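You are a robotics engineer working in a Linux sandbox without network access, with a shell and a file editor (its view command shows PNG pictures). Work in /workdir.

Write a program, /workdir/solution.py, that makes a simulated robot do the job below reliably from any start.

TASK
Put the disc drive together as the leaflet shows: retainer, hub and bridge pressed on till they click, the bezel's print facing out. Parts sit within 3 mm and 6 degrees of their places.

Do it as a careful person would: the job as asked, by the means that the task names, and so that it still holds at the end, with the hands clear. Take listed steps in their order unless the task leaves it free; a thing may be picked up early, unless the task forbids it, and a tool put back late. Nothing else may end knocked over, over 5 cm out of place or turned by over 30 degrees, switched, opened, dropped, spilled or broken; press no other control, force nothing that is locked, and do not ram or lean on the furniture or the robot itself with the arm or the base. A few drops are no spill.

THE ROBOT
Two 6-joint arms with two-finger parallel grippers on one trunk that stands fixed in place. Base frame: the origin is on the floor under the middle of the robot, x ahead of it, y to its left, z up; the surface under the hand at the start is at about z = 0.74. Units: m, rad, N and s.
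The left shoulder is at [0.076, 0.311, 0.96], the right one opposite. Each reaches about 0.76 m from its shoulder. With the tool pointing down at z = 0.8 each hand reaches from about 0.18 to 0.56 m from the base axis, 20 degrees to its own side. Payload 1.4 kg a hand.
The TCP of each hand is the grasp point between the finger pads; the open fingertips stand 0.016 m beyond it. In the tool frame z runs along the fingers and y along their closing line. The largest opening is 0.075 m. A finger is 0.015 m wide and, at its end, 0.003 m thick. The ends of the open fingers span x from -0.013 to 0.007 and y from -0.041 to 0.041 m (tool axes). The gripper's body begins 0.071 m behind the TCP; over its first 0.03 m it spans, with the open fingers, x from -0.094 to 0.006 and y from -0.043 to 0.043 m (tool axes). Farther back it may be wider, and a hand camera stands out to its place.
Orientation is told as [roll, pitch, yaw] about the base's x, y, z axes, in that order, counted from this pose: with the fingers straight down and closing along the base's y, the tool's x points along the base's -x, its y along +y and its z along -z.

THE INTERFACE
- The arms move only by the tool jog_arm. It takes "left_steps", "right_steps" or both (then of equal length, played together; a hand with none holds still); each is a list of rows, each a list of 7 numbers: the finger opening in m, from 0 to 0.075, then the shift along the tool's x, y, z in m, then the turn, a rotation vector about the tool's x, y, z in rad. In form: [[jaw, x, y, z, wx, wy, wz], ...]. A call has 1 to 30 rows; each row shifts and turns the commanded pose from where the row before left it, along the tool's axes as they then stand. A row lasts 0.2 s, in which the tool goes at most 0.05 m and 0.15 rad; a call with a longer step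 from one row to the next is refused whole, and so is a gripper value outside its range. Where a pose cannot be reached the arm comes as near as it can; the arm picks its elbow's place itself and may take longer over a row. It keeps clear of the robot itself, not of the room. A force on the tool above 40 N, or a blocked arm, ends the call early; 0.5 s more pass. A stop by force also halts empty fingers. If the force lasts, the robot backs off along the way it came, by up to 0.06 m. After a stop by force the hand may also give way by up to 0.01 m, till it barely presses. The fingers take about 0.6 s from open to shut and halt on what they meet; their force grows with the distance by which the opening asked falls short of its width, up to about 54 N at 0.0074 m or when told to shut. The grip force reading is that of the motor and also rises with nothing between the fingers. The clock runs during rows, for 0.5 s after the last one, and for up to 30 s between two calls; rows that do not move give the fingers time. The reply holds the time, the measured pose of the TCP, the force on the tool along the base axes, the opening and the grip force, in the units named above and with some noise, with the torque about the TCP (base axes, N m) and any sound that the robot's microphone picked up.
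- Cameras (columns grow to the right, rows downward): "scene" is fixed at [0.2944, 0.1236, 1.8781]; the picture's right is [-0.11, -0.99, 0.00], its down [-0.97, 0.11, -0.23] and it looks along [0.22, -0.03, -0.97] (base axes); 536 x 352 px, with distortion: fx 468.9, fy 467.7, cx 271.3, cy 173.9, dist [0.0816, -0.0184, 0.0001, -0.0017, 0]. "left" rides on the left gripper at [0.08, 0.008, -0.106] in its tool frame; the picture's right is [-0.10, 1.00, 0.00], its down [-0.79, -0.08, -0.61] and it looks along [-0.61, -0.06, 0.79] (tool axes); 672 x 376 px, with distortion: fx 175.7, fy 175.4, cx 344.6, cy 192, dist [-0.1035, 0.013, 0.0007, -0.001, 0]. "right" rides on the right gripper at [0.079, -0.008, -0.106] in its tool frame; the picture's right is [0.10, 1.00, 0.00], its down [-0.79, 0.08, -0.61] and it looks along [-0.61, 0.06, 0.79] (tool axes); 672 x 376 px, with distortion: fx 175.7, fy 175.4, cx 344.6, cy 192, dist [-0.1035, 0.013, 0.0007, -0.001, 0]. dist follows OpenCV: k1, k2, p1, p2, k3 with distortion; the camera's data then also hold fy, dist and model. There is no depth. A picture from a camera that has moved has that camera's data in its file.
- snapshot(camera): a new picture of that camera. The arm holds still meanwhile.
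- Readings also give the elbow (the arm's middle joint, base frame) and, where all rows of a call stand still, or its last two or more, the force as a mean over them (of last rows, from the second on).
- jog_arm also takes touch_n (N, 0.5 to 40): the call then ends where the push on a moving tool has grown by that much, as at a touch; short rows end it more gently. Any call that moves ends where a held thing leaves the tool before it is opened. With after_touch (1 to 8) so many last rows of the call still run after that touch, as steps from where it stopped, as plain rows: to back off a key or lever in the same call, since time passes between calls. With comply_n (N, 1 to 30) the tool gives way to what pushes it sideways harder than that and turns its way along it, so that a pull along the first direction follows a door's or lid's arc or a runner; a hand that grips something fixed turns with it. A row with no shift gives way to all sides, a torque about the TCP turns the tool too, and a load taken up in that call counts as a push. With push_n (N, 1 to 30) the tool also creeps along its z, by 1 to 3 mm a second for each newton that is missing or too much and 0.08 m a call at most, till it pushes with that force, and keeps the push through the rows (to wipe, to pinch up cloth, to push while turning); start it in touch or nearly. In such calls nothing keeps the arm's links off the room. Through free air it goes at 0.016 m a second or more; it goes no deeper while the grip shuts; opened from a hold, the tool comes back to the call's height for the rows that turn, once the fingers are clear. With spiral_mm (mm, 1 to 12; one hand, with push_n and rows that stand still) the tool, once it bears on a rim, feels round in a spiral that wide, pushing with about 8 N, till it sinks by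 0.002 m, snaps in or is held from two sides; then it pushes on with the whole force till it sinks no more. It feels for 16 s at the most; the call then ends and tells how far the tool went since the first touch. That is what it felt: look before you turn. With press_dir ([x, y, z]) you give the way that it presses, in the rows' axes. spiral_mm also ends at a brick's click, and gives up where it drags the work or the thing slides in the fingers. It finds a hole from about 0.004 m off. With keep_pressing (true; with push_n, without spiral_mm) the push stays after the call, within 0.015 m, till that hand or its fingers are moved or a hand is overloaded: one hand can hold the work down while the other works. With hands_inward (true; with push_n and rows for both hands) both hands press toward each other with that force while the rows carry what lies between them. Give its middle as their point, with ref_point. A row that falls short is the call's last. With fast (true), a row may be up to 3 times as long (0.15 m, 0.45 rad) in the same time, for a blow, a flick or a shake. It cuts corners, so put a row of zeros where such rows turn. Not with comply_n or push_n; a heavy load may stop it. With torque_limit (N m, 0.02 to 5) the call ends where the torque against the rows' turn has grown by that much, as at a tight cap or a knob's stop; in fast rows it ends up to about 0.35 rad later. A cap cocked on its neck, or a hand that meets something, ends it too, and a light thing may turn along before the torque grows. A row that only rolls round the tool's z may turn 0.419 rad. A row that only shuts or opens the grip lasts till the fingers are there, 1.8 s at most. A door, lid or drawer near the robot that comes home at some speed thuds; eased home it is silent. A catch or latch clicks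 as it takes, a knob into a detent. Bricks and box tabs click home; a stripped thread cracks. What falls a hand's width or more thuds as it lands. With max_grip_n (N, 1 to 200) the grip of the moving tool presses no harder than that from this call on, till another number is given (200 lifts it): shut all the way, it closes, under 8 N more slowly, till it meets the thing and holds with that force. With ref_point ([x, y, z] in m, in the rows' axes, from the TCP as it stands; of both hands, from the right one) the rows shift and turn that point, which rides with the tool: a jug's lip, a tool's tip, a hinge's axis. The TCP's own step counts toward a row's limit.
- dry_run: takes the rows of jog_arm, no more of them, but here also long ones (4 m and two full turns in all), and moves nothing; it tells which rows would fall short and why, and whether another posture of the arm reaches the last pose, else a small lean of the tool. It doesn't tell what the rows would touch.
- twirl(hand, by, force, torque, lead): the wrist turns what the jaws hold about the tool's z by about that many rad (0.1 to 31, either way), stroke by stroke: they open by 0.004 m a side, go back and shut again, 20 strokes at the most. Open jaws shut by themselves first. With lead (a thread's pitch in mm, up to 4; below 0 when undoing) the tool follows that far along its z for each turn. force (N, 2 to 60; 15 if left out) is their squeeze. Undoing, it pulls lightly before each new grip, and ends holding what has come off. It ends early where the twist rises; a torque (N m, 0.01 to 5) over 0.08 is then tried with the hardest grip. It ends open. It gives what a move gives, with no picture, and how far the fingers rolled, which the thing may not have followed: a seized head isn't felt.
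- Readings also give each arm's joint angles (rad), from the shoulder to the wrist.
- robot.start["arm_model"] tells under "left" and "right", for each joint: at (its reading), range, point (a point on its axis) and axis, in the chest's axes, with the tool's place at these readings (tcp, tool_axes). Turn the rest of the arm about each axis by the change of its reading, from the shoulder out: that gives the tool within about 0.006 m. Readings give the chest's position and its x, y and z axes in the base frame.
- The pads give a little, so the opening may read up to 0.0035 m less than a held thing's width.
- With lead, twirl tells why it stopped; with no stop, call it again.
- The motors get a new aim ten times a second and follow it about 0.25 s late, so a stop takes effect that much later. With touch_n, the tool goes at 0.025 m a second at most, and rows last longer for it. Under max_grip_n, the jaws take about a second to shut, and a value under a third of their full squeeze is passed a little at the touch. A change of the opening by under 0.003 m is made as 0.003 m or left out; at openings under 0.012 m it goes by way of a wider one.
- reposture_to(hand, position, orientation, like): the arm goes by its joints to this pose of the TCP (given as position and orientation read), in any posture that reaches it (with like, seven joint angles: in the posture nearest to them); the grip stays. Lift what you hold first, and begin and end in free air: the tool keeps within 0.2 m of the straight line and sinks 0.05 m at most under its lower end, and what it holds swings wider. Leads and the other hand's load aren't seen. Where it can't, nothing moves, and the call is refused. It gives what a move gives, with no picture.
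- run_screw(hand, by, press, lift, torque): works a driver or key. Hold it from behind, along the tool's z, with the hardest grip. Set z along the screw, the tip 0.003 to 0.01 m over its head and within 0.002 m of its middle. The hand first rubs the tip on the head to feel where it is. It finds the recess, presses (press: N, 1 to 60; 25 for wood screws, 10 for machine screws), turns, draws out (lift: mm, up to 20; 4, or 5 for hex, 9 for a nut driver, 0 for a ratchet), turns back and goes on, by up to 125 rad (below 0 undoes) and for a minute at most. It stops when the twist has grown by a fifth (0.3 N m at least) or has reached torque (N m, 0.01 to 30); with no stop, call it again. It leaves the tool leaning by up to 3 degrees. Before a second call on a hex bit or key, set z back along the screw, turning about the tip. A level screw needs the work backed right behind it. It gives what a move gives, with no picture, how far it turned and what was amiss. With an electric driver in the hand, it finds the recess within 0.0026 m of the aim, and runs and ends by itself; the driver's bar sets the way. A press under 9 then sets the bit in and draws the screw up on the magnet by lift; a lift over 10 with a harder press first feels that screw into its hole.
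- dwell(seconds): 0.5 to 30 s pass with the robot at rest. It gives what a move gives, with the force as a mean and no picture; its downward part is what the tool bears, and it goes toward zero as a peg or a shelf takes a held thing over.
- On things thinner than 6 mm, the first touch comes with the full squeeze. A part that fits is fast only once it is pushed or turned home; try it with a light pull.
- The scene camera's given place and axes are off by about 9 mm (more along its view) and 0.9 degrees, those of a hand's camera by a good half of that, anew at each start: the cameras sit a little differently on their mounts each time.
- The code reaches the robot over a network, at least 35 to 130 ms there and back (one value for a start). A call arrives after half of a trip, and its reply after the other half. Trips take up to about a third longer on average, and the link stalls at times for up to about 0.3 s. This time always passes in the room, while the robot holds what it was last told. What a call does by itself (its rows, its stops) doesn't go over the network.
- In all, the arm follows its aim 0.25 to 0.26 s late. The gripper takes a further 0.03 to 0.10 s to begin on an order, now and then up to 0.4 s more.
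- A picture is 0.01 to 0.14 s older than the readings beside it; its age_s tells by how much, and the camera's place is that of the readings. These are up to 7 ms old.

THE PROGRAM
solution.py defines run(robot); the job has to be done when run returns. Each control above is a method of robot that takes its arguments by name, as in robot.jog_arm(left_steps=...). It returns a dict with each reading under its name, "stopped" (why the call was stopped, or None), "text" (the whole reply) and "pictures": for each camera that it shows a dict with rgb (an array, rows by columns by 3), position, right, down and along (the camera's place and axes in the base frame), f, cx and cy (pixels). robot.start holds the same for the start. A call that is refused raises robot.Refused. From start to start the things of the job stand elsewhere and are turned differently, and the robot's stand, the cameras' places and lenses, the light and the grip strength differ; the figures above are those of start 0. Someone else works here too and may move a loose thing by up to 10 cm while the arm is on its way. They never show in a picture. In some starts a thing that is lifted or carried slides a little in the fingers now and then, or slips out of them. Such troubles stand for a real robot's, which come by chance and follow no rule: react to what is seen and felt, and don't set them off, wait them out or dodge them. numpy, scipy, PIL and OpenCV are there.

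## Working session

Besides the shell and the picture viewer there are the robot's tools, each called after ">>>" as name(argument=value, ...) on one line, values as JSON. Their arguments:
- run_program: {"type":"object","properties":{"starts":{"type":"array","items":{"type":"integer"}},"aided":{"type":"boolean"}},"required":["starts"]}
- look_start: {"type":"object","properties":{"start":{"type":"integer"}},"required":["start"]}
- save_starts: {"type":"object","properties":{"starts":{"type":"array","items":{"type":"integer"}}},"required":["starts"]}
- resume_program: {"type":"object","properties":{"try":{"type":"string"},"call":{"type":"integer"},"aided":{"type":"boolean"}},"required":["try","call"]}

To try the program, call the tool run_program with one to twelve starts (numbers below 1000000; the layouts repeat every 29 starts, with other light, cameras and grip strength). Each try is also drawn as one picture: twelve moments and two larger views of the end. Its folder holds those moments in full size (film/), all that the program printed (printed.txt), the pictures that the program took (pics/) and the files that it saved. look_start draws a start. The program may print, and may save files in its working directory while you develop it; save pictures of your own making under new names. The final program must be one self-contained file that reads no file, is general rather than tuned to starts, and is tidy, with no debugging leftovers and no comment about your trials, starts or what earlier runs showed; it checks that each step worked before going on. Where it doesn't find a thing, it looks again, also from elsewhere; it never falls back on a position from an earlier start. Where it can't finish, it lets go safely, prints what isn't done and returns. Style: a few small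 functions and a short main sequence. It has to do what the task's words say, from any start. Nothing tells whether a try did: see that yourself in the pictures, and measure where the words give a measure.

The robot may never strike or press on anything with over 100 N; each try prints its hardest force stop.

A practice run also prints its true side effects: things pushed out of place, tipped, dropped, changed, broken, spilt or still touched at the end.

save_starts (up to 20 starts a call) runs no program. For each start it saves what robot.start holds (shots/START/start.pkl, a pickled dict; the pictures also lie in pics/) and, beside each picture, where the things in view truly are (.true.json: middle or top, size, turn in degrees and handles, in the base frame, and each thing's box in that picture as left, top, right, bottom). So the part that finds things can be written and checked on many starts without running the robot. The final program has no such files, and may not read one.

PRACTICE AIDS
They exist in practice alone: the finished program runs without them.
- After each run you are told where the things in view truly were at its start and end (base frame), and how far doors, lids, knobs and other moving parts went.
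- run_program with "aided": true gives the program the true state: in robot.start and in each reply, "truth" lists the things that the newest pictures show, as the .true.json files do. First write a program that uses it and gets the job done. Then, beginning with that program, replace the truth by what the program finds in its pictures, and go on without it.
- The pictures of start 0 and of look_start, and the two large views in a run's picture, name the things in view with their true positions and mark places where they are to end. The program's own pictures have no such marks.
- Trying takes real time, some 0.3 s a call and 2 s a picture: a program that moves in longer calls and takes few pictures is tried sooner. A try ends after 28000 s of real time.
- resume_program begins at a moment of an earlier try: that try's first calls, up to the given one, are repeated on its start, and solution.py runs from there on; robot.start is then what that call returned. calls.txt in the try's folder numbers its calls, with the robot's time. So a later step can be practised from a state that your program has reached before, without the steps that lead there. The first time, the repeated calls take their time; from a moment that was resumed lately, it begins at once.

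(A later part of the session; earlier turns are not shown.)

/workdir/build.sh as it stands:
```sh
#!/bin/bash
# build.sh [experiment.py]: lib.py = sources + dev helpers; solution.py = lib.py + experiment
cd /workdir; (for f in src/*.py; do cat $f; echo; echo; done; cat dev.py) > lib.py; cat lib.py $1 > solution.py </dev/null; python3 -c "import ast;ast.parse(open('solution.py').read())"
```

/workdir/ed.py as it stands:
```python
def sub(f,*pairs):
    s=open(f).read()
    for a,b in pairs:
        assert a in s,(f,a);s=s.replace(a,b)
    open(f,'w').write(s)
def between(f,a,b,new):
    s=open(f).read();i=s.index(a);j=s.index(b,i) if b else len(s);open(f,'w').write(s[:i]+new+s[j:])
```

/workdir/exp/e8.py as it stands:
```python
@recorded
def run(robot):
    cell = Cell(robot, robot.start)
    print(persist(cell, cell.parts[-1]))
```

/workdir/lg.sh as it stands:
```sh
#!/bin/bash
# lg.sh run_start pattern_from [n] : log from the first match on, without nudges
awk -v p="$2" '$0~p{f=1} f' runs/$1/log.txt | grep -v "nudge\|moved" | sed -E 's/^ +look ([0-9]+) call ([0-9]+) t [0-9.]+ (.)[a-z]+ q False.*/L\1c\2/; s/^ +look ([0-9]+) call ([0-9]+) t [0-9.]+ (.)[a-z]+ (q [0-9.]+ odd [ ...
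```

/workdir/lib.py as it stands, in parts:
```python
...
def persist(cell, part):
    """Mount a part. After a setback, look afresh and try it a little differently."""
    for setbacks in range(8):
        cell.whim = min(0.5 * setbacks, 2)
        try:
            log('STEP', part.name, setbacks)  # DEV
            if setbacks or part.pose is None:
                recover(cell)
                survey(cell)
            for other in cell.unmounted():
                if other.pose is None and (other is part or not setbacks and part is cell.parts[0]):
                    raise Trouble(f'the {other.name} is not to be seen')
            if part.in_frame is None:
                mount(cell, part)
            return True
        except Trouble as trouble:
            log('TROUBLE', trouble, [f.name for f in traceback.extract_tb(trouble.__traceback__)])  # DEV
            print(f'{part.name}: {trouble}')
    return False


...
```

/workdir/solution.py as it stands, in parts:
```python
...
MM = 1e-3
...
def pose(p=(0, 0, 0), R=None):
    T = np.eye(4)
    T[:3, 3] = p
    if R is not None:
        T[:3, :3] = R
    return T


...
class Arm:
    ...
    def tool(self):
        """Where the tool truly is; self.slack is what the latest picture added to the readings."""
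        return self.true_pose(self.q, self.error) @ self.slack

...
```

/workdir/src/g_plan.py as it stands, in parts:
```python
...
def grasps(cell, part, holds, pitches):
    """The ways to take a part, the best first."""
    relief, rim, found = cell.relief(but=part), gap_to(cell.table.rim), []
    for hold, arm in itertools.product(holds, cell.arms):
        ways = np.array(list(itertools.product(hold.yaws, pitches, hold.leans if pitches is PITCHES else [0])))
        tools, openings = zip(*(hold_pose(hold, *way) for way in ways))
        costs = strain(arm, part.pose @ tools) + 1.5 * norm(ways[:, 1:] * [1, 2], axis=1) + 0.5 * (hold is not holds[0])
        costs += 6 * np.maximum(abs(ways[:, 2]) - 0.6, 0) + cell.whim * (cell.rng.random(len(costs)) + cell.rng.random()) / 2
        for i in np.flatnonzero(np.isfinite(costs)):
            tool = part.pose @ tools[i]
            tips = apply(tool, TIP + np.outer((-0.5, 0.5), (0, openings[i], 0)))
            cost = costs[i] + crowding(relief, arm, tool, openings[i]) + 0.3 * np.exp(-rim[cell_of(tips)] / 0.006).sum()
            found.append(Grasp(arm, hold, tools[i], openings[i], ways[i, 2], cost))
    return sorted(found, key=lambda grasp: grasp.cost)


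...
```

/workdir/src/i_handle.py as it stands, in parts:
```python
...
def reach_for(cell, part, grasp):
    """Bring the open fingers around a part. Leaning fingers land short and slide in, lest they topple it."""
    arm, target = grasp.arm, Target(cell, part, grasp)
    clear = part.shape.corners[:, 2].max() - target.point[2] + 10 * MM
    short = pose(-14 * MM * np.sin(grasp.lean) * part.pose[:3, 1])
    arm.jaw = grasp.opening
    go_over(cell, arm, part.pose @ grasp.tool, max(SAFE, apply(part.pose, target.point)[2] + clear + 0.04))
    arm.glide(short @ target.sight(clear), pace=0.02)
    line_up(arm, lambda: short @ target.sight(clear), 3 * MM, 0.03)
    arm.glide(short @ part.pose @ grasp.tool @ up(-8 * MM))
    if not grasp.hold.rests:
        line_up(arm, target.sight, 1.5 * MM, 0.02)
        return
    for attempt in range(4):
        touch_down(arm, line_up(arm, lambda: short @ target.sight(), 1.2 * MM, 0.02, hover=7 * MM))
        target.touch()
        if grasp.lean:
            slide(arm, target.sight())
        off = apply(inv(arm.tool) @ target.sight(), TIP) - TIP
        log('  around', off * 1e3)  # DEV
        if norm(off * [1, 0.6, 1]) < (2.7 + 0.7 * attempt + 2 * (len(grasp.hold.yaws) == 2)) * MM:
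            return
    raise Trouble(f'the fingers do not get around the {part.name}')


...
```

```bash
cd /workdir; for s in 238 286 257; do echo == $s; awk '/SHIFT bezel/{f=1} f' runs/022_start$s/log.txt | grep -v " look " | head -19 | sed -E 's/ +/ /g; s/([0-9]\.[0-9])[0-9]+/\1/g' | cut -c1-150; done; cat show.py; cat rp.py
```

```text
== 238
SHIFT bezel right (0, 0, 0) tilt 0.8 lean -0.8 cost 4.7 0.7 elbow 0.8 [ 0.7 -0.0]
 moved 8 [ 0. -119.8 -191.3 310.5 0. -2.6] left [ 2. 3.1 5.6 -3.4 2. 0.3] [-1.0 0.3 -2.5]
 moved 12 [-1208.5 -178.6 205.4 293.3 -257.3 -865.3] left [ 2.4 6.3 -3.5 0.4 -1.3 -1.3] [ 0.9 -0.3 -0.6]
 moved 20 [ 893.5 1122.0 -1444.1 -485.4 25.0 -1214.2] left [ 0.5 -22.9 -30.1 13.5 0.0 -1.2] [ 4.4 2.0 25.9]
 spot bezel 0.5 [ 2.6 1.4 1.3 5.4 -0.5 -4.9 ] z 0.0 tilt 0
 moved 4 [ 0. 147.5 31.9 -219.1 0. 0. ] left [ 0. -14.4 22.9 -16.1 0. 0. ] [0.3 0.1 2.9]
 spot bezel 0.4 [ 1.0 -1.0 0.6 -0.6 -2.2 -0.3] z -0.0 tilt 0
 line_up 0 height -11.2 off [ -1.5 -4.0 -8.5 -22.1 0.9 -4.5]
 moved 1 [ 0. -16.3 31.1 -22.1 17.3 -11.6] left [ 0. 9.6 -0.9 4.9 1.3 -1.6] [-1.9 -1.0 -7.0]
 spot bezel 0.5 [ 1.3 -1.3 0.9 -4.0 -0.3 -0.2] z -0.2 tilt 0
 line_up 1 height 5.5 off [-1.2 -1.1 -1.4 -7.5 6.5 -0.0]
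 moved 1 [ 0. 8.0 0. 8.8 3.2 -3.4] left [ 0. 1.0 -10. -3.1 2.2 3.5] [2.4 0.5 4.0]
 spot bezel 0.4 [ 0.4 -0.5 1.3 4.6 -4.1 0.1 ] z -0.1 tilt 0
 line_up 2 height -2.6 off [ 1.6 0.4 1.6 6.5 -8.3 -4.2]
 moved 3 [ 0. 0. 123.4 -142.5 -1.3 7.2] left [ 1. 0. 18.4 75.4 -3.3 6.2] [-15.8 -4.5 -23.3]
 spot bezel 0.3 [ 0.2 2.0 -2.7 14.1 9.0 5.0] z 0.1 tilt 22
 line_up 0 height 56.6 off [ 4.7 2.2 25.2 -7.7 14.6 5. ]
 moved 1 [ 0. 71.0 -116.6 133.0 -2.6 -4.7] left [ -1. 17.0 -25.6 23.0 -2.6 3.2] [-1.1 -0.6 -5.1]
 spot bezel 0.1 [ -1.6 2.6 2.5 1.9 7.6 -39.8] z -1.6 tilt 90
== 286
SHIFT bezel right (0, 0, 0) tilt 0.7 lean -0.7 cost 4.5 0.7 elbow 0.7 [ 0.7 -0.2]
 moved 8 [ 0. -192.3 -171.6 360.8 7.1 -5.6] left [ 0. 1.6 -2.6 3.8 0.1 1.3] [-0.0 0.0 -0.0]
 moved 13 [-1388.2 10.8 -166.5 736.6 -579.3 -916.5] left [-1.2 1.8 -4.5 -0.3 0.6 -5.5] [0.9 1.2 0.5]
 moved 18 [ 652.8 1120.1 -1411.0 -441.5 -192.5 -1234.9] left [ -0.1 -12.8 16.9 -8.5 -2.5 -2.9] [-0.3 0.3 2.9]
 spot bezel 0.4 [ 3.3 1.7 1.0 4.8 -4.6 35.2] z 0.0 tilt 0
 moved 5 [ -13.7 190.2 -61.8 -125.5 -35.0 -40.2] left [ -1.7 14.2 -25.8 19.4 -3.0 -2.2] [-0.3 -0.7 -2.0]
 spot bezel 0.4 [ 1.4 -1.4 0.6 -5.0 -0.3 -0.8] z -0.1 tilt 0
 line_up 0 height 1.6 off [-0.8 -1.0 -0.8 -7.5 3.6 0.7]
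 moved 3 [ 0. 0. 133.9 -125.7 12.5 -11.9] left [ 0. 1. -12.0 10.2 -1.4 -2.9] [0.8 0.4 2.6]
 spot bezel 0.2 [ 0.7 -2.7 2.0 -8.5 -0.0 -43.3] z -0.4 tilt 90
 line_up 0 height 28.4 off [ 12.6 3.9 26.4 52.0 -34.6 -38.9 ]
 moved 1 [ 0. -7.3 0. 0. 0. 0. ] left [ 0. 3.6 0. -1. 0. 0. ] [-0.4 -0.0 -2.2]
 spot bezel 0.3 [ 1.5 0.3 2.2 -9.0 -6.9 8.5] z 0.8 tilt 90
 line_up 1 height 40.6 off [ 14.8 4.5 32.2 48.4 -43.4 -30.1]
 moved 1 [ 0. 49.9 -95.1 35.0 -10.7 50.9] left [ 0. 9.9 12.8 -3.9 -3.7 5.9] [ -4.2 0.0 -11.7]
 spot bezel 0.2 [ 3.7 -1.9 6.6 -35.5 -5.6 5.4] z 1.5 tilt 90
 line_up 2 height 16.8 off [-1.1 2.7 -0.7 16.3 6.6 4.0]
 moved 1 [ 0. 14.3 0. 2.2 -15.2 9.0] left [ 0. 14.3 -2. 2.2 0.7 2.0] [-2.5 -0.5 -9.4]
 spot bezel 0.3 [ 1.8 -2.9 5.2 -25.9 -6.9 -3.7] z 2.8 tilt 90
== 257
SHIFT bezel right (0, 0, 0) tilt 0.7 lean -0.7 cost 4.4 0.6 elbow 0.7 [ 0.7 -0.2]
 moved 8 [ 0. -189.9 -178.0 365.9 5.6 -4.0] left [ 0. 16.0 -16.0 11.9 3.6 4.9] [ 1.4 -0.9 -1.1 ]
 moved 13 [-1358.8 18.3 -153.4 704.6 -548.1 -900.3] left [-5.8 -0.6 -1.4 1.6 -2.1 -6.3] [-0.5 1.1 0.4]
 moved 18 [ 660.8 1125.8 -1426.4 -428.2 -151.5 -1242.9] left [-4.1 7.8 -4.4 4.7 -1.5 -1.9] [-0.2 -2.6 -4.1]
 spot bezel 0.4 [ 1.0 2.0 2.1 5.5 -6.0 10.5] z 0.0 tilt 0
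 moved 5 [ -8.6 219.2 -99.3 -109.9 -11.4 -13.3] left [ 2.3 -14.7 3.6 8.0 0.5 3.6] [-0.2 1.5 7.0]
 spot bezel 0.4 [-0.7 -1.5 -0.3 17.5 12.9 7.6] z 0.0 tilt 2
 line_up 0 height -30.3 off [ -9.4 0.4 -23.4 1.0 43.0 7.2]
 moved 1 [ 0. -10.2 0. 0. 0. 0. ] left [ 2. 4.7 -9. -5. 0. 0. ] [1.9 1.7 1.3]
 spot bezel 0.4 [ 2.2 -0.2 0.8 -3.4 -2.8 -7.9] z -0.0 tilt 0
 line_up 1 height -19.5 off [ -6.3 1.4 -18.2 11.1 29.5 1.5]
 moved 1 [ 0. -28.8 53.7 -27.7 -12.8 9.2] left [ 0. -0.8 13.7 -11.7 0.1 4.2] [-0.6 -0.1 -3.3]
 spot bezel 0.4 [ 1.5 -0.1 1.6 1.0 -5.8 -0.7] z -0.0 tilt 0
 line_up 2 height 3.6 off [ 0.4 -0.0 0.3 2.9 -1.7 -4.0]
 moved 3 [ 0. -3.2 147.5 -142.5 6.3 0.0] left [ 0. -1.2 2.5 -1.5 2.3 -1.9] [ 0.0 -0.4 0.1]
 spot bezel 0.3 [ 1.1 -0.1 2. 16.0 -8.8 4.5] z -0.0 tilt 0
 line_up 0 height 37.4 off [ 15.9 3.1 33.1 9.2 -55.5 4.4]
 moved 1 [ 0. 45.3 -96.0 40.2 -3.0 -3.2] left [ 0. -3.6 13.9 0.2 1.9 3.7] [-2.6 -0.7 -3.5]
 spot bezel 0.2 [ 1.1 -3.4 5.7 -26.9 -2.7 -53.7] z 1.3 tilt 90
"""show.py run part looks... : the fit (green/red) in some looks"""
from rp import *
import sys
ims=[]
for arg in sys.argv[1:]:
    run,k,looks=arg.split(':');r=Run(run);k=int(k);p=r.parts[k]
    for i in map(int,looks.split(',')):
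        v=r.view(i);T=v.r['parts'][k][0]
        if v.r['parts'][k][2] is not None:T=v.tool@v.r['parts'][k][2]
        if os.environ.get('NOFIT'):draw(v,p.shape,T,r.scene(i,k))
        else:
            F,q,_=locate(v,p.shape,T,p.spread(3,2,.02,.03),r.scene(i,k),tries=3);print(i,round(q,2),unstep(inv(T)@F)*1e3)
        z=float(os.environ.get('Z',2));ims.append(overlay(v,z,(500,500)))
grid(ims,min(len(ims),3))
"""replay helpers for recorded runs"""
from lib import *
import glob, json
from plot import panel, grid
class Run:
    def __init__(s, d):
        s.d = glob.glob('runs/' + d)[0]; s.R = pickle.load(open(s.d + '/rec.pkl', 'rb'))
        s.files = [f for f in sorted(glob.glob(s.d + '/pics/*.png'), key=lambda f: int(os.path.basename(f).split('_')[0])) if '/000_' not in f and 'scene' not in f]
        s.parts = [frame_part()] + leaflet()
    def pic(s, i):
        f = s.files[i]; p = json.load(open(f[:-3] + 'json')); p['rgb'] = cv2.imread(f)[..., ::-1].copy(); return p
    def view(s, i):
        r = s.R[i]; v = View(s.pic(i)); v.pose = r['pose']; eye = inv(r['mount']); v.r = r
        v.hand = [(gripper_shape(r['width'], 1 if r['side'] == 'left' else -1), eye), (PALM, eye)]; v.tool = v.pose @ eye; v.truth = r['truth']
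        return v
    def scene(s, i, but=None):
        return [(p.shape, a[0]) for k, (p, a) in enumerate(zip(s.parts, s.R[i]['parts'])) if k != but and a[0] is not None]
def draw(view, shape, T, others=(), l=1):
    eye = inv(view.pose); P, uv, *_ = view.outline(shape, eye @ T, view.hand + [(s, eye @ t) for s, t in others])
    view.__dict__.setdefault('shown', []).append(dict(uv=uv, l=np.full(len(uv), l)))
def px(view, P): return view.pixels(apply(inv(view.pose), P))
def held(v): return next((k for k, a in enumerate(v.r['parts']) if a[2] is not None), None)
```

```bash
cd /workdir; python3 - <<'E'
from ed import *
sub('src/i_handle.py',('-14 * MM * np.sin(grasp.lean) * part.pose[:3, 1]','-15 * MM * bool(grasp.lean) * grasp.tool[1, 2] * part.pose[:3, 1]'))
sub('src/g_plan.py',('costs += 6 * np.max','costs += 3 * np.max'))
E
./build.sh exp/e8.py;  sed -i 's/for setbacks in range(8)/for setbacks in range(2)/' solution.py; grep -c . runs/022_start238/calls.txt; for s in 238 286 257 249 258 252; do awk '/SHIFT bezel/{print l; exit} / look /{l=$0}' runs/022_start$s/log.txt | cut -c1-40; done
```

```text
204
    look 31 call 142 t 188.2 left q 0.57
    look 42 call 175 t 244.1 left q 0.60
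    look 31 call 136 t 172.5 left q 0.61
    look 32 call 143 t 165.4 left q 0.57
    look 36 call 155 t 170.1 left q 0.60
    look 24 call 101 t 130.4 right q 0.6
```

>>> run_program(starts=[257,286,238,267,249,258], aided=true)

```text
start 257: the program ran to its end; ended at 282 s after 230 calls; force stops 0; side effects: none; picture: runs/023_start257/film.png
truly, at the start (base frame, m): drive frame middle [0.613, -0.003, 0.768], turned -89.0 degrees; orange damper middle [0.454, 0.119, 0.747], turned 80.0 degrees; orange damper middle [0.732, 0.281, 0.747], turned 153.0 degrees; blue damper middle [0.44, 0.158, 0.745], turned -171.0 degrees; blue damper middle [0.368, 0.147, 0.745], turned 72.0 degrees; white gear middle [0.513, -0.285, 0.748], turned 67.0 degrees; yellow gear middle [0.395, -0.173, 0.747], turned -143.0 degrees; grey gear middle [0.342, -0.286, 0.747], turned -105.0 degrees; laser deck middle [0.602, 0.2, 0.752], turned 176.0 degrees; white disc clamp middle [0.525, -0.156, 0.75], turned -20.0 degrees; front bezel middle [0.734, -0.205, 0.755], turned -89.0 degrees; red gear retainer middle [0.477, -0.026, 0.747], turned -27.0 degrees; black spindle hub middle [0.431, 0.011, 0.746], turned -31.0 degrees; clamp bridge middle [0.648, -0.177, 0.745], turned -87.0 degrees; small red valve middle [0.504, -0.381, 0.784], turned -82.0 degrees; white caddy middle [0.41, 0.445, 0.756], turned -90.0 degrees
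truly, at the end (base frame, m): drive frame middle [0.342, 0.003, 0.767], turned -90.0 degrees; orange damper middle [0.454, 0.119, 0.747], turned 80.0 degrees; orange damper middle [0.732, 0.281, 0.747], turned 153.0 degrees; blue damper middle [0.44, 0.158, 0.745], turned -171.0 degrees; blue damper middle [0.368, 0.147, 0.745], turned 72.0 degrees; white gear middle [0.513, -0.285, 0.748], turned 67.0 degrees; yellow gear middle [0.395, -0.173, 0.747], turned -143.0 degrees; grey gear middle [0.342, -0.286, 0.747], turned -105.0 degrees; laser deck middle [0.602, 0.2, 0.752], turned 176.0 degrees; white disc clamp middle [0.525, -0.156, 0.75], turned -20.0 degrees; front bezel middle [0.245, 0.002, 0.758], turned -90.0 degrees; red gear retainer middle [0.265, 0.125, 0.745], turned 43.0 degrees; black spindle hub middle [0.283, 0.21, 0.746], turned -59.0 degrees; clamp bridge middle [0.648, -0.177, 0.745], turned -87.0 degrees; white caddy middle [0.41, 0.445, 0.756], turned -90.0 degrees; red lens brush middle [0.565, 0.605, 0.79], turned 90.0 degrees
True

start 286: the program ran to its end; ended at 354 s after 297 calls; force stops 0; side effects: drv bezel is still touched; picture: runs/023_start286/film.png
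truly, at the start (base frame, m): drive frame middle [0.613, -0.002, 0.768], turned -89.0 degrees; orange damper middle [0.454, 0.119, 0.747], turned 80.0 degrees; orange damper middle [0.732, 0.281, 0.747], turned 153.0 degrees; blue damper middle [0.44, 0.158, 0.745], turned -171.0 degrees; blue damper middle [0.368, 0.147, 0.745], turned 72.0 degrees; white gear middle [0.513, -0.285, 0.748], turned 67.0 degrees; yellow gear middle [0.396, -0.172, 0.747], turned -143.0 degrees; grey gear middle [0.342, -0.286, 0.747], turned -105.0 degrees; laser deck middle [0.602, 0.2, 0.752], turned 176.0 degrees; white disc clamp middle [0.525, -0.155, 0.75], turned -20.0 degrees; front bezel middle [0.734, -0.205, 0.755], turned -89.0 degrees; red gear retainer middle [0.477, -0.026, 0.747], turned -27.0 degrees; black spindle hub middle [0.431, 0.011, 0.746], turned -31.0 degrees; clamp bridge middle [0.648, -0.177, 0.745], turned -87.0 degrees; small red valve middle [0.504, -0.381, 0.784], turned -82.0 degrees; white caddy middle [0.41, 0.445, 0.756], turned -90.0 degrees
truly, at the end (base frame, m): drive frame middle [0.342, 0.003, 0.767], turned -90.0 degrees; orange damper middle [0.454, 0.119, 0.747], turned 80.0 degrees; orange damper middle [0.732, 0.281, 0.747], turned 153.0 degrees; blue damper middle [0.44, 0.158, 0.745], turned -171.0 degrees; blue damper middle [0.368, 0.147, 0.745], turned 72.0 degrees; white gear middle [0.513, -0.285, 0.748], turned 67.0 degrees; yellow gear middle [0.396, -0.172, 0.747], turned -143.0 degrees; grey gear middle [0.342, -0.286, 0.747], turned -105.0 degrees; laser deck middle [0.602, 0.2, 0.752], turned 176.0 degrees; white disc clamp middle [0.525, -0.155, 0.75], turned -20.0 degrees; front bezel middle [0.281, -0.196,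 0.745], turned -125.0 degrees; red gear retainer middle [0.266, 0.125, 0.745], turned 43.0 degrees; black spindle hub middle [0.283, 0.21, 0.746], turned -59.0 degrees; clamp bridge middle [0.648, -0.177, 0.745], turned -87.0 degrees; white caddy middle [0.41, 0.445, 0.756], turned -90.0 degrees; small red valve middle [0.504, -0.381, 0.784], turned -82.0 degrees
bezel: the bezel is not where it was
bezel: the fingers missed the bezel
False

start 238: the program ran to its end; ended at 325 s after 237 calls; force stops 0; side effects: none; picture: runs/023_start238/film.png
truly, at the start (base frame, m): drive frame middle [0.553, 0.097, 0.768], turned -90.0 degrees; orange damper middle [0.592, 0.206, 0.747], turned -148.0 degrees; orange damper middle [0.376, 0.129, 0.745], turned 127.0 degrees; blue damper middle [0.381, 0.231, 0.745], turned -175.0 degrees; blue damper middle [0.465, 0.302, 0.747], turned 80.0 degrees; white gear middle [0.41, 0.006, 0.747], turned -96.0 degrees; yellow gear middle [0.389, -0.195, 0.747], turned 5.0 degrees; grey gear middle [0.525, 0.228, 0.748], turned -90.0 degrees; laser deck middle [0.681, 0.307, 0.752], turned 26.0 degrees; white disc clamp middle [0.341, -0.128, 0.748], turned 174.0 degrees; front bezel middle [0.719, -0.089, 0.755], turned -79.0 degrees; red gear retainer middle [0.586, -0.206, 0.747], turned -112.0 degrees; black spindle hub middle [0.486, -0.039, 0.748], turned 28.0 degrees; clamp bridge middle [0.6, -0.109, 0.745], turned -25.0 degrees; small red valve middle [0.504, -0.281, 0.784], turned -82.0 degrees; white caddy middle [0.41, 0.545, 0.756], turned -90.0 degrees
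truly, at the end (base frame, m): drive frame middle [0.341, 0.004, 0.767], turned -90.0 degrees; orange damper middle [0.592, 0.206, 0.747], turned -148.0 degrees; orange damper middle [0.376, 0.129, 0.745], turned 127.0 degrees; blue damper middle [0.381, 0.231, 0.745], turned -175.0 degrees; blue damper middle [0.465, 0.302, 0.747], turned 80.0 degrees; white gear middle [0.296, 0.279, 0.747], turned 19.0 degrees; yellow gear middle [0.389, -0.195, 0.747], turned 5.0 degrees; grey gear middle [0.525, 0.228, 0.748], turned -90.0 degrees; laser deck middle [0.681, 0.307, 0.752], turned 26.0 degrees; white disc clamp middle [0.341, -0.128, 0.748], turned 174.0 degrees; front bezel middle [0.244, 0.003, 0.758], turned -89.0 degrees; red gear retainer middle [0.586, -0.206, 0.747], turned -112.0 degrees; black spindle hub middle [0.486, -0.039, 0.748], turned 28.0 degrees; clamp bridge middle [0.6, -0.109, 0.745], turned -25.0 degrees; small red valve middle [0.504, -0.281, 0.784], turned -82.0 degrees; blue can capacitor middle [0.568, -0.345, 0.79], turned -72.0 degrees
bezel: the frame is not where it was
True

start 267: the program ran to its end; ended at 298 s after 258 calls; force stops 0; side effects: none; picture: runs/023_start267/film.png
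truly, at the start (base frame, m): drive frame middle [0.553, 0.097, 0.768], turned -90.0 degrees; orange damper middle [0.592, 0.206, 0.747], turned -148.0 degrees; orange damper middle [0.376, 0.129, 0.745], turned 127.0 degrees; blue damper middle [0.381, 0.231, 0.745], turned -175.0 degrees; blue damper middle [0.465, 0.302, 0.747], turned 80.0 degrees; white gear middle [0.41, 0.006, 0.747], turned -96.0 degrees; yellow gear middle [0.389, -0.195, 0.747], turned 5.0 degrees; grey gear middle [0.525, 0.228, 0.748], turned -90.0 degrees; laser deck middle [0.681, 0.307, 0.752], turned 26.0 degrees; white disc clamp middle [0.341, -0.128, 0.748], turned 174.0 degrees; front bezel middle [0.719, -0.089, 0.755], turned -79.0 degrees; red gear retainer middle [0.586, -0.206, 0.747], turned -112.0 degrees; black spindle hub middle [0.486, -0.039, 0.748], turned 28.0 degrees; clamp bridge middle [0.6, -0.109, 0.745], turned -25.0 degrees; small red valve middle [0.504, -0.281, 0.784], turned -82.0 degrees; white caddy middle [0.41, 0.545, 0.756], turned -90.0 degrees
truly, at the end (base frame, m): drive frame middle [0.342, 0.008, 0.767], turned -90.0 degrees; orange damper middle [0.592, 0.206, 0.747], turned -148.0 degrees; orange damper middle [0.376, 0.129, 0.745], turned 127.0 degrees; blue damper middle [0.381, 0.231, 0.745], turned -175.0 degrees; blue damper middle [0.465, 0.302, 0.747], turned 80.0 degrees; white gear middle [0.296, 0.295, 0.747], turned 12.0 degrees; yellow gear middle [0.389, -0.195, 0.747], turned 5.0 degrees; grey gear middle [0.525, 0.228, 0.748], turned -90.0 degrees; laser deck middle [0.681, 0.307, 0.752], turned 26.0 degrees; white disc clamp middle [0.341, -0.128, 0.748], turned 174.0 degrees; front bezel middle [0.245, 0.009, 0.758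], turned -90.0 degrees; red gear retainer middle [0.586, -0.206, 0.747], turned -112.0 degrees; black spindle hub middle [0.289, 0.129, 0.746], turned 57.0 degrees; clamp bridge middle [0.6, -0.109, 0.745], turned -25.0 degrees; small red valve middle [0.504, -0.281, 0.784], turned -82.0 degrees; blue can capacitor middle [0.568, -0.345, 0.79], turned -72.0 degrees
True

start 249: the program ran to its end; ended at 282 s after 270 calls; force stops 0; side effects: none; picture: runs/023_start249/film.png
truly, at the start (base frame, m): drive frame middle [0.556, -0.037, 0.768], turned -97.0 degrees; orange damper middle [0.389, -0.167, 0.745], turned -77.0 degrees; orange damper middle [0.452, 0.118, 0.747], turned 3.0 degrees; blue damper middle [0.451, 0.191, 0.747], turned 35.0 degrees; blue damper middle [0.351, 0.071, 0.745], turned 104.0 degrees; white gear middle [0.298, -0.332, 0.747], turned -92.0 degrees; yellow gear middle [0.446, -0.206, 0.748], turned 6.0 degrees; grey gear middle [0.431, -0.284, 0.748], turned 1.0 degrees; laser deck middle [0.58, 0.145, 0.752], turned 88.0 degrees; white disc clamp middle [0.45, -0.354, 0.75], turned -157.0 degrees; front bezel middle [0.738, -0.346, 0.755], turned 22.0 degrees; black spindle hub middle [0.391, -0.043, 0.747], turned 77.0 degrees; clamp bridge middle [0.584, -0.277, 0.745], turned -113.0 degrees; small red valve middle [0.454, -0.431, 0.784], turned -82.0 degrees; small red valve middle [0.518, -0.431, 0.784], turned -102.0 degrees; blue can capacitor middle [0.582, -0.431, 0.79], turned -84.0 degrees
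truly, at the end (base frame, m): drive frame middle [0.341, 0.003, 0.768], turned -89.0 degrees; orange damper middle [0.389, -0.167, 0.745], turned -77.0 degrees; orange damper middle [0.452, 0.118, 0.747], turned 3.0 degrees; blue damper middle [0.451, 0.191, 0.747], turned 35.0 degrees; blue damper middle [0.283, -0.208, 0.745], turned -178.0 degrees; white gear middle [0.298, -0.332, 0.747], turned -92.0 degrees; yellow gear middle [0.446, -0.206, 0.748], turned 6.0 degrees; grey gear middle [0.431, -0.284, 0.748], turned 1.0 degrees; laser deck middle [0.58, 0.145, 0.752], turned 88.0 degrees; white disc clamp middle [0.45, -0.354, 0.75], turned -157.0 degrees; front bezel middle [0.244, 0.003, 0.758], turned -89.0 degrees; red gear retainer middle [0.646, -0.156, 0.747], turned -132.0 degrees; black spindle hub middle [0.276, -0.143, 0.746], turned 48.0 degrees; clamp bridge middle [0.584, -0.277, 0.745], turned -113.0 degrees; white caddy middle [0.36, 0.395, 0.756], turned -90.0 degrees; red lens brush middle [0.515, 0.555, 0.79], turned 90.0 degrees
True

start 258: the program ran to its end; ended at 274 s after 267 calls; force stops 0; side effects: none; picture: runs/023_start258/film.png
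truly, at the start (base frame, m): drive frame middle [0.458, -0.052, 0.768], turned -90.0 degrees; orange damper middle [0.261, 0.155, 0.745], turned 38.0 degrees; orange damper middle [0.642, 0.251, 0.745], turned -172.0 degrees; blue damper middle [0.31, 0.218, 0.745], turned 79.0 degrees; blue damper middle [0.308, 0.037, 0.745], turned 160.0 degrees; white gear middle [0.459, -0.259, 0.748], turned 45.0 degrees; yellow gear middle [0.533, -0.204, 0.748], turned -100.0 degrees; grey gear middle [0.395, -0.345, 0.748], turned -138.0 degrees; laser deck middle [0.558, 0.135, 0.752], turned -100.0 degrees; white disc clamp middle [0.371, -0.171, 0.748], turned 92.0 degrees; front bezel middle [0.682, -0.308, 0.755], turned -127.0 degrees; red gear retainer middle [0.379, -0.23, 0.745], turned -29.0 degrees; black spindle hub middle [0.275, -0.011, 0.746], turned 99.0 degrees; clamp bridge middle [0.643, -0.082, 0.745], turned 67.0 degrees; small red valve middle [0.454, -0.431, 0.784], turned -82.0 degrees; small red valve middle [0.518, -0.431, 0.784], turned -102.0 degrees
truly, at the end (base frame, m): drive frame middle [0.342, 0.006, 0.768], turned -89.0 degrees; orange damper middle [0.261, 0.155, 0.745], turned 38.0 degrees; orange damper middle [0.642, 0.251, 0.745], turned -172.0 degrees; blue damper middle [0.31, 0.218, 0.745], turned 79.0 degrees; blue damper middle [0.277, -0.204, 0.745], turned 122.0 degrees; white gear middle [0.459, -0.259, 0.748], turned 45.0 degrees; yellow gear middle [0.533, -0.204, 0.748], turned -100.0 degrees; grey gear middle [0.395, -0.345, 0.748], turned -138.0 degrees; laser deck middle [0.558, 0.135, 0.752], turned -100.0 degrees; white disc clamp middle [0.371, -0.171, 0.748], turned 92.0 degrees; front bezel middle [0.245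, 0.006, 0.758], turned -89.0 degrees; red gear retainer middle [0.379, -0.23, 0.745], turned -29.0 degrees; black spindle hub middle [0.296, -0.288, 0.746], turned 55.0 degrees; clamp bridge middle [0.643, -0.082, 0.745], turned 67.0 degrees; white caddy middle [0.36, 0.395, 0.756], turned -90.0 degrees; red lens brush middle [0.515, 0.555, 0.79], turned 90.0 degrees
True
```

```bash
cd /workdir; for s in 257 286 238 267 249 258; do ./lg.sh 023_start$s "SHIFT bezel" 60 150 | grep "SHIFT\|touched\|around\|gripped\|leaning\|TROUBLE" | awk '{print} /leaning/{exit}'; done
```

```text
SHIFT bezel right (0, 0, 0) tilt 0.701 lean 0.7 cost 4.069 0.847 elbow 0.741 [ 0.7 -0.2]
 touched -0.289 z 0.765 r 0.668 [1.6 1.5 1.4]
 around [ 1.3 -1.7 -1.5]
 gripped 9.3 10 at [ 1.4 0. 17.6] [-0.4 -0.7 -9.1]
L38c165 leaning [ 0.8 0.7 -5.9 22.4 30. 11.7] 9.3
SHIFT bezel right (0, 0, 0) tilt 0.7 lean 0.7 cost 3.822 0.787 elbow 0.757 [ 0.7 -0.2]
 touched 3.728 z 0.456 r 0.671 [1.6 1.6 1.6 ]
TROUBLE the bezel is not where it was ['persist', 'mount', 'shift', 'take', 'reach_for', 'sight']
SHIFT bezel right (0, 0, 0) tilt 0.751 lean -0.7 cost 4.471 0.741 elbow 0.745 [ 0.7 -0.2 ]
 touched 2.447 z 2.6 r 0.669 [0.9 2.0 1.2]
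 around [ 4.8 0.3 -1.7]
 touched -1.205 z 2.075 r 0.665 [0.5 0.9 0.6]
 around [0.1 0.6 0.2]
 gripped 9.2 10 at [ 4.2 0. 18.8] [ -0.4 -0.1 -10.2]
L65c254 leaning [ -0.9 1.2 -7.6 375.9 115.8 -33.5] 9.2
SHIFT bezel right (0, 0, 0) tilt 0.819 lean -0.8 cost 4.4 0.563 elbow 0.851 [ 0.7 -0.0]
 touched 1.715 z 0.651 r 0.679 [1.0 2.1 1.5 ]
 around [ 2.6 2.0 -1.1]
 gripped 9.4 10 at [ 5.4 0. 17.0] [ -0.1 0.6 -10.1]
L42c173 leaning [ 1.1 -3.3 -8.3 -147.5 -30.6 3.5] 9.4
SHIFT bezel right (0, 0, 0) tilt 0.805 lean -0.8 cost 4.063 0.816 elbow 0.825 [ 0.7 -0.0]
 touched 0.996 z 2.604 r 0.679 [1.2 1.9 1.5 ]
 around [ 1.8 -1.3 1.1]
 gripped 9.2 10 at [ 4.1 0. 18.2] [ 3.4 2.9 -7.0]
L44c189 leaning [ -2.7 -2.2 -9. -118.2 111.7 0.9] 9.2
SHIFT bezel right (-45, 0, 0) tilt 0.893 lean -0.8 cost 5.014 0.782 elbow 0.874 [ 0.7 -0.3]
 touched 2.612 z 4.255 r 0.636 [2.5 0.3 1.0]
 around [ 7.3 -4.1 0.9]
 touched -1.656 z 3.3 r 0.629 [1.2 0.3 0.5]
 around [ 6.1 -3.5 2.0]
 touched 3.769 z 7.152 r 0.635 [1.0 0.3 0.5]
 around [ 5.6 -2.8 1.2]
 gripped 9.0 10 at [-27.1 0. 38.4] [ 1.6 -1.9 -6.8]
L52c205 leaning [ 5.3 0.0 -2.5 -9.5 -116.3 8.6] 9.0
SHIFT bezel right (0, 0, 0) tilt 0.629 lean -0.6 cost 2.615 0.663 elbow 0.936 [ 0.6 -0.3]
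 touched -0.983 z -0.005 r 0.612 [1.9 0.8 1.6]
 around [ 0.1 -6.8 4.4]
 touched 0.472 z 0.107 r 0.615 [0.7 0.4 0.6]
 around [ 2.2 -5.1 3.1]
 gripped 9.4 10 at [ 4.0 0. 23.1] [-1.4 0.2 -8.7]
L48c197 leaning [-1.3 -0.1 -1.4 9.1 19.8 -4.4] 9.4
```

```bash
cd /workdir && ls && wc -l src/*.py && cat build.sh
```

```text
an.py
an2.py
an3.py
ba.py
build.sh
cam.py
dev.py
ed.py
err.pkl
exp
fr.py
gp.pkl
kin.py
lay.py
layouts.pkl
lg.sh
lib.py
log.txt
models.py
old
pics
plan_test.py
plot.py
rp.py
runs
shots
show.py
solution.py
src
start0
sv.py
t.py
t2.py
tr.sh
v
views.pkl
vis.py
where.py
   81 src/a_geo.py
  224 src/b_vis.py
   99 src/c_models.py
   61 src/c_parts.py
  192 src/d_arm.py
   83 src/e_table.py
   95 src/f_cell.py
  120 src/g_plan.py
  108 src/h_move.py
  193 src/i_handle.py
  155 src/j_find.py
   95 src/k_job.py
 1506 total
#!/bin/bash
# build.sh [experiment.py]: lib.py = sources + dev helpers; solution.py = lib.py + experiment
cd /workdir; (for f in src/*.py; do cat $f; echo; echo; done; cat dev.py) > lib.py; cat lib.py $1 > solution.py </dev/null; python3 -c "import ast;ast.parse(open('solution.py').read())"
```

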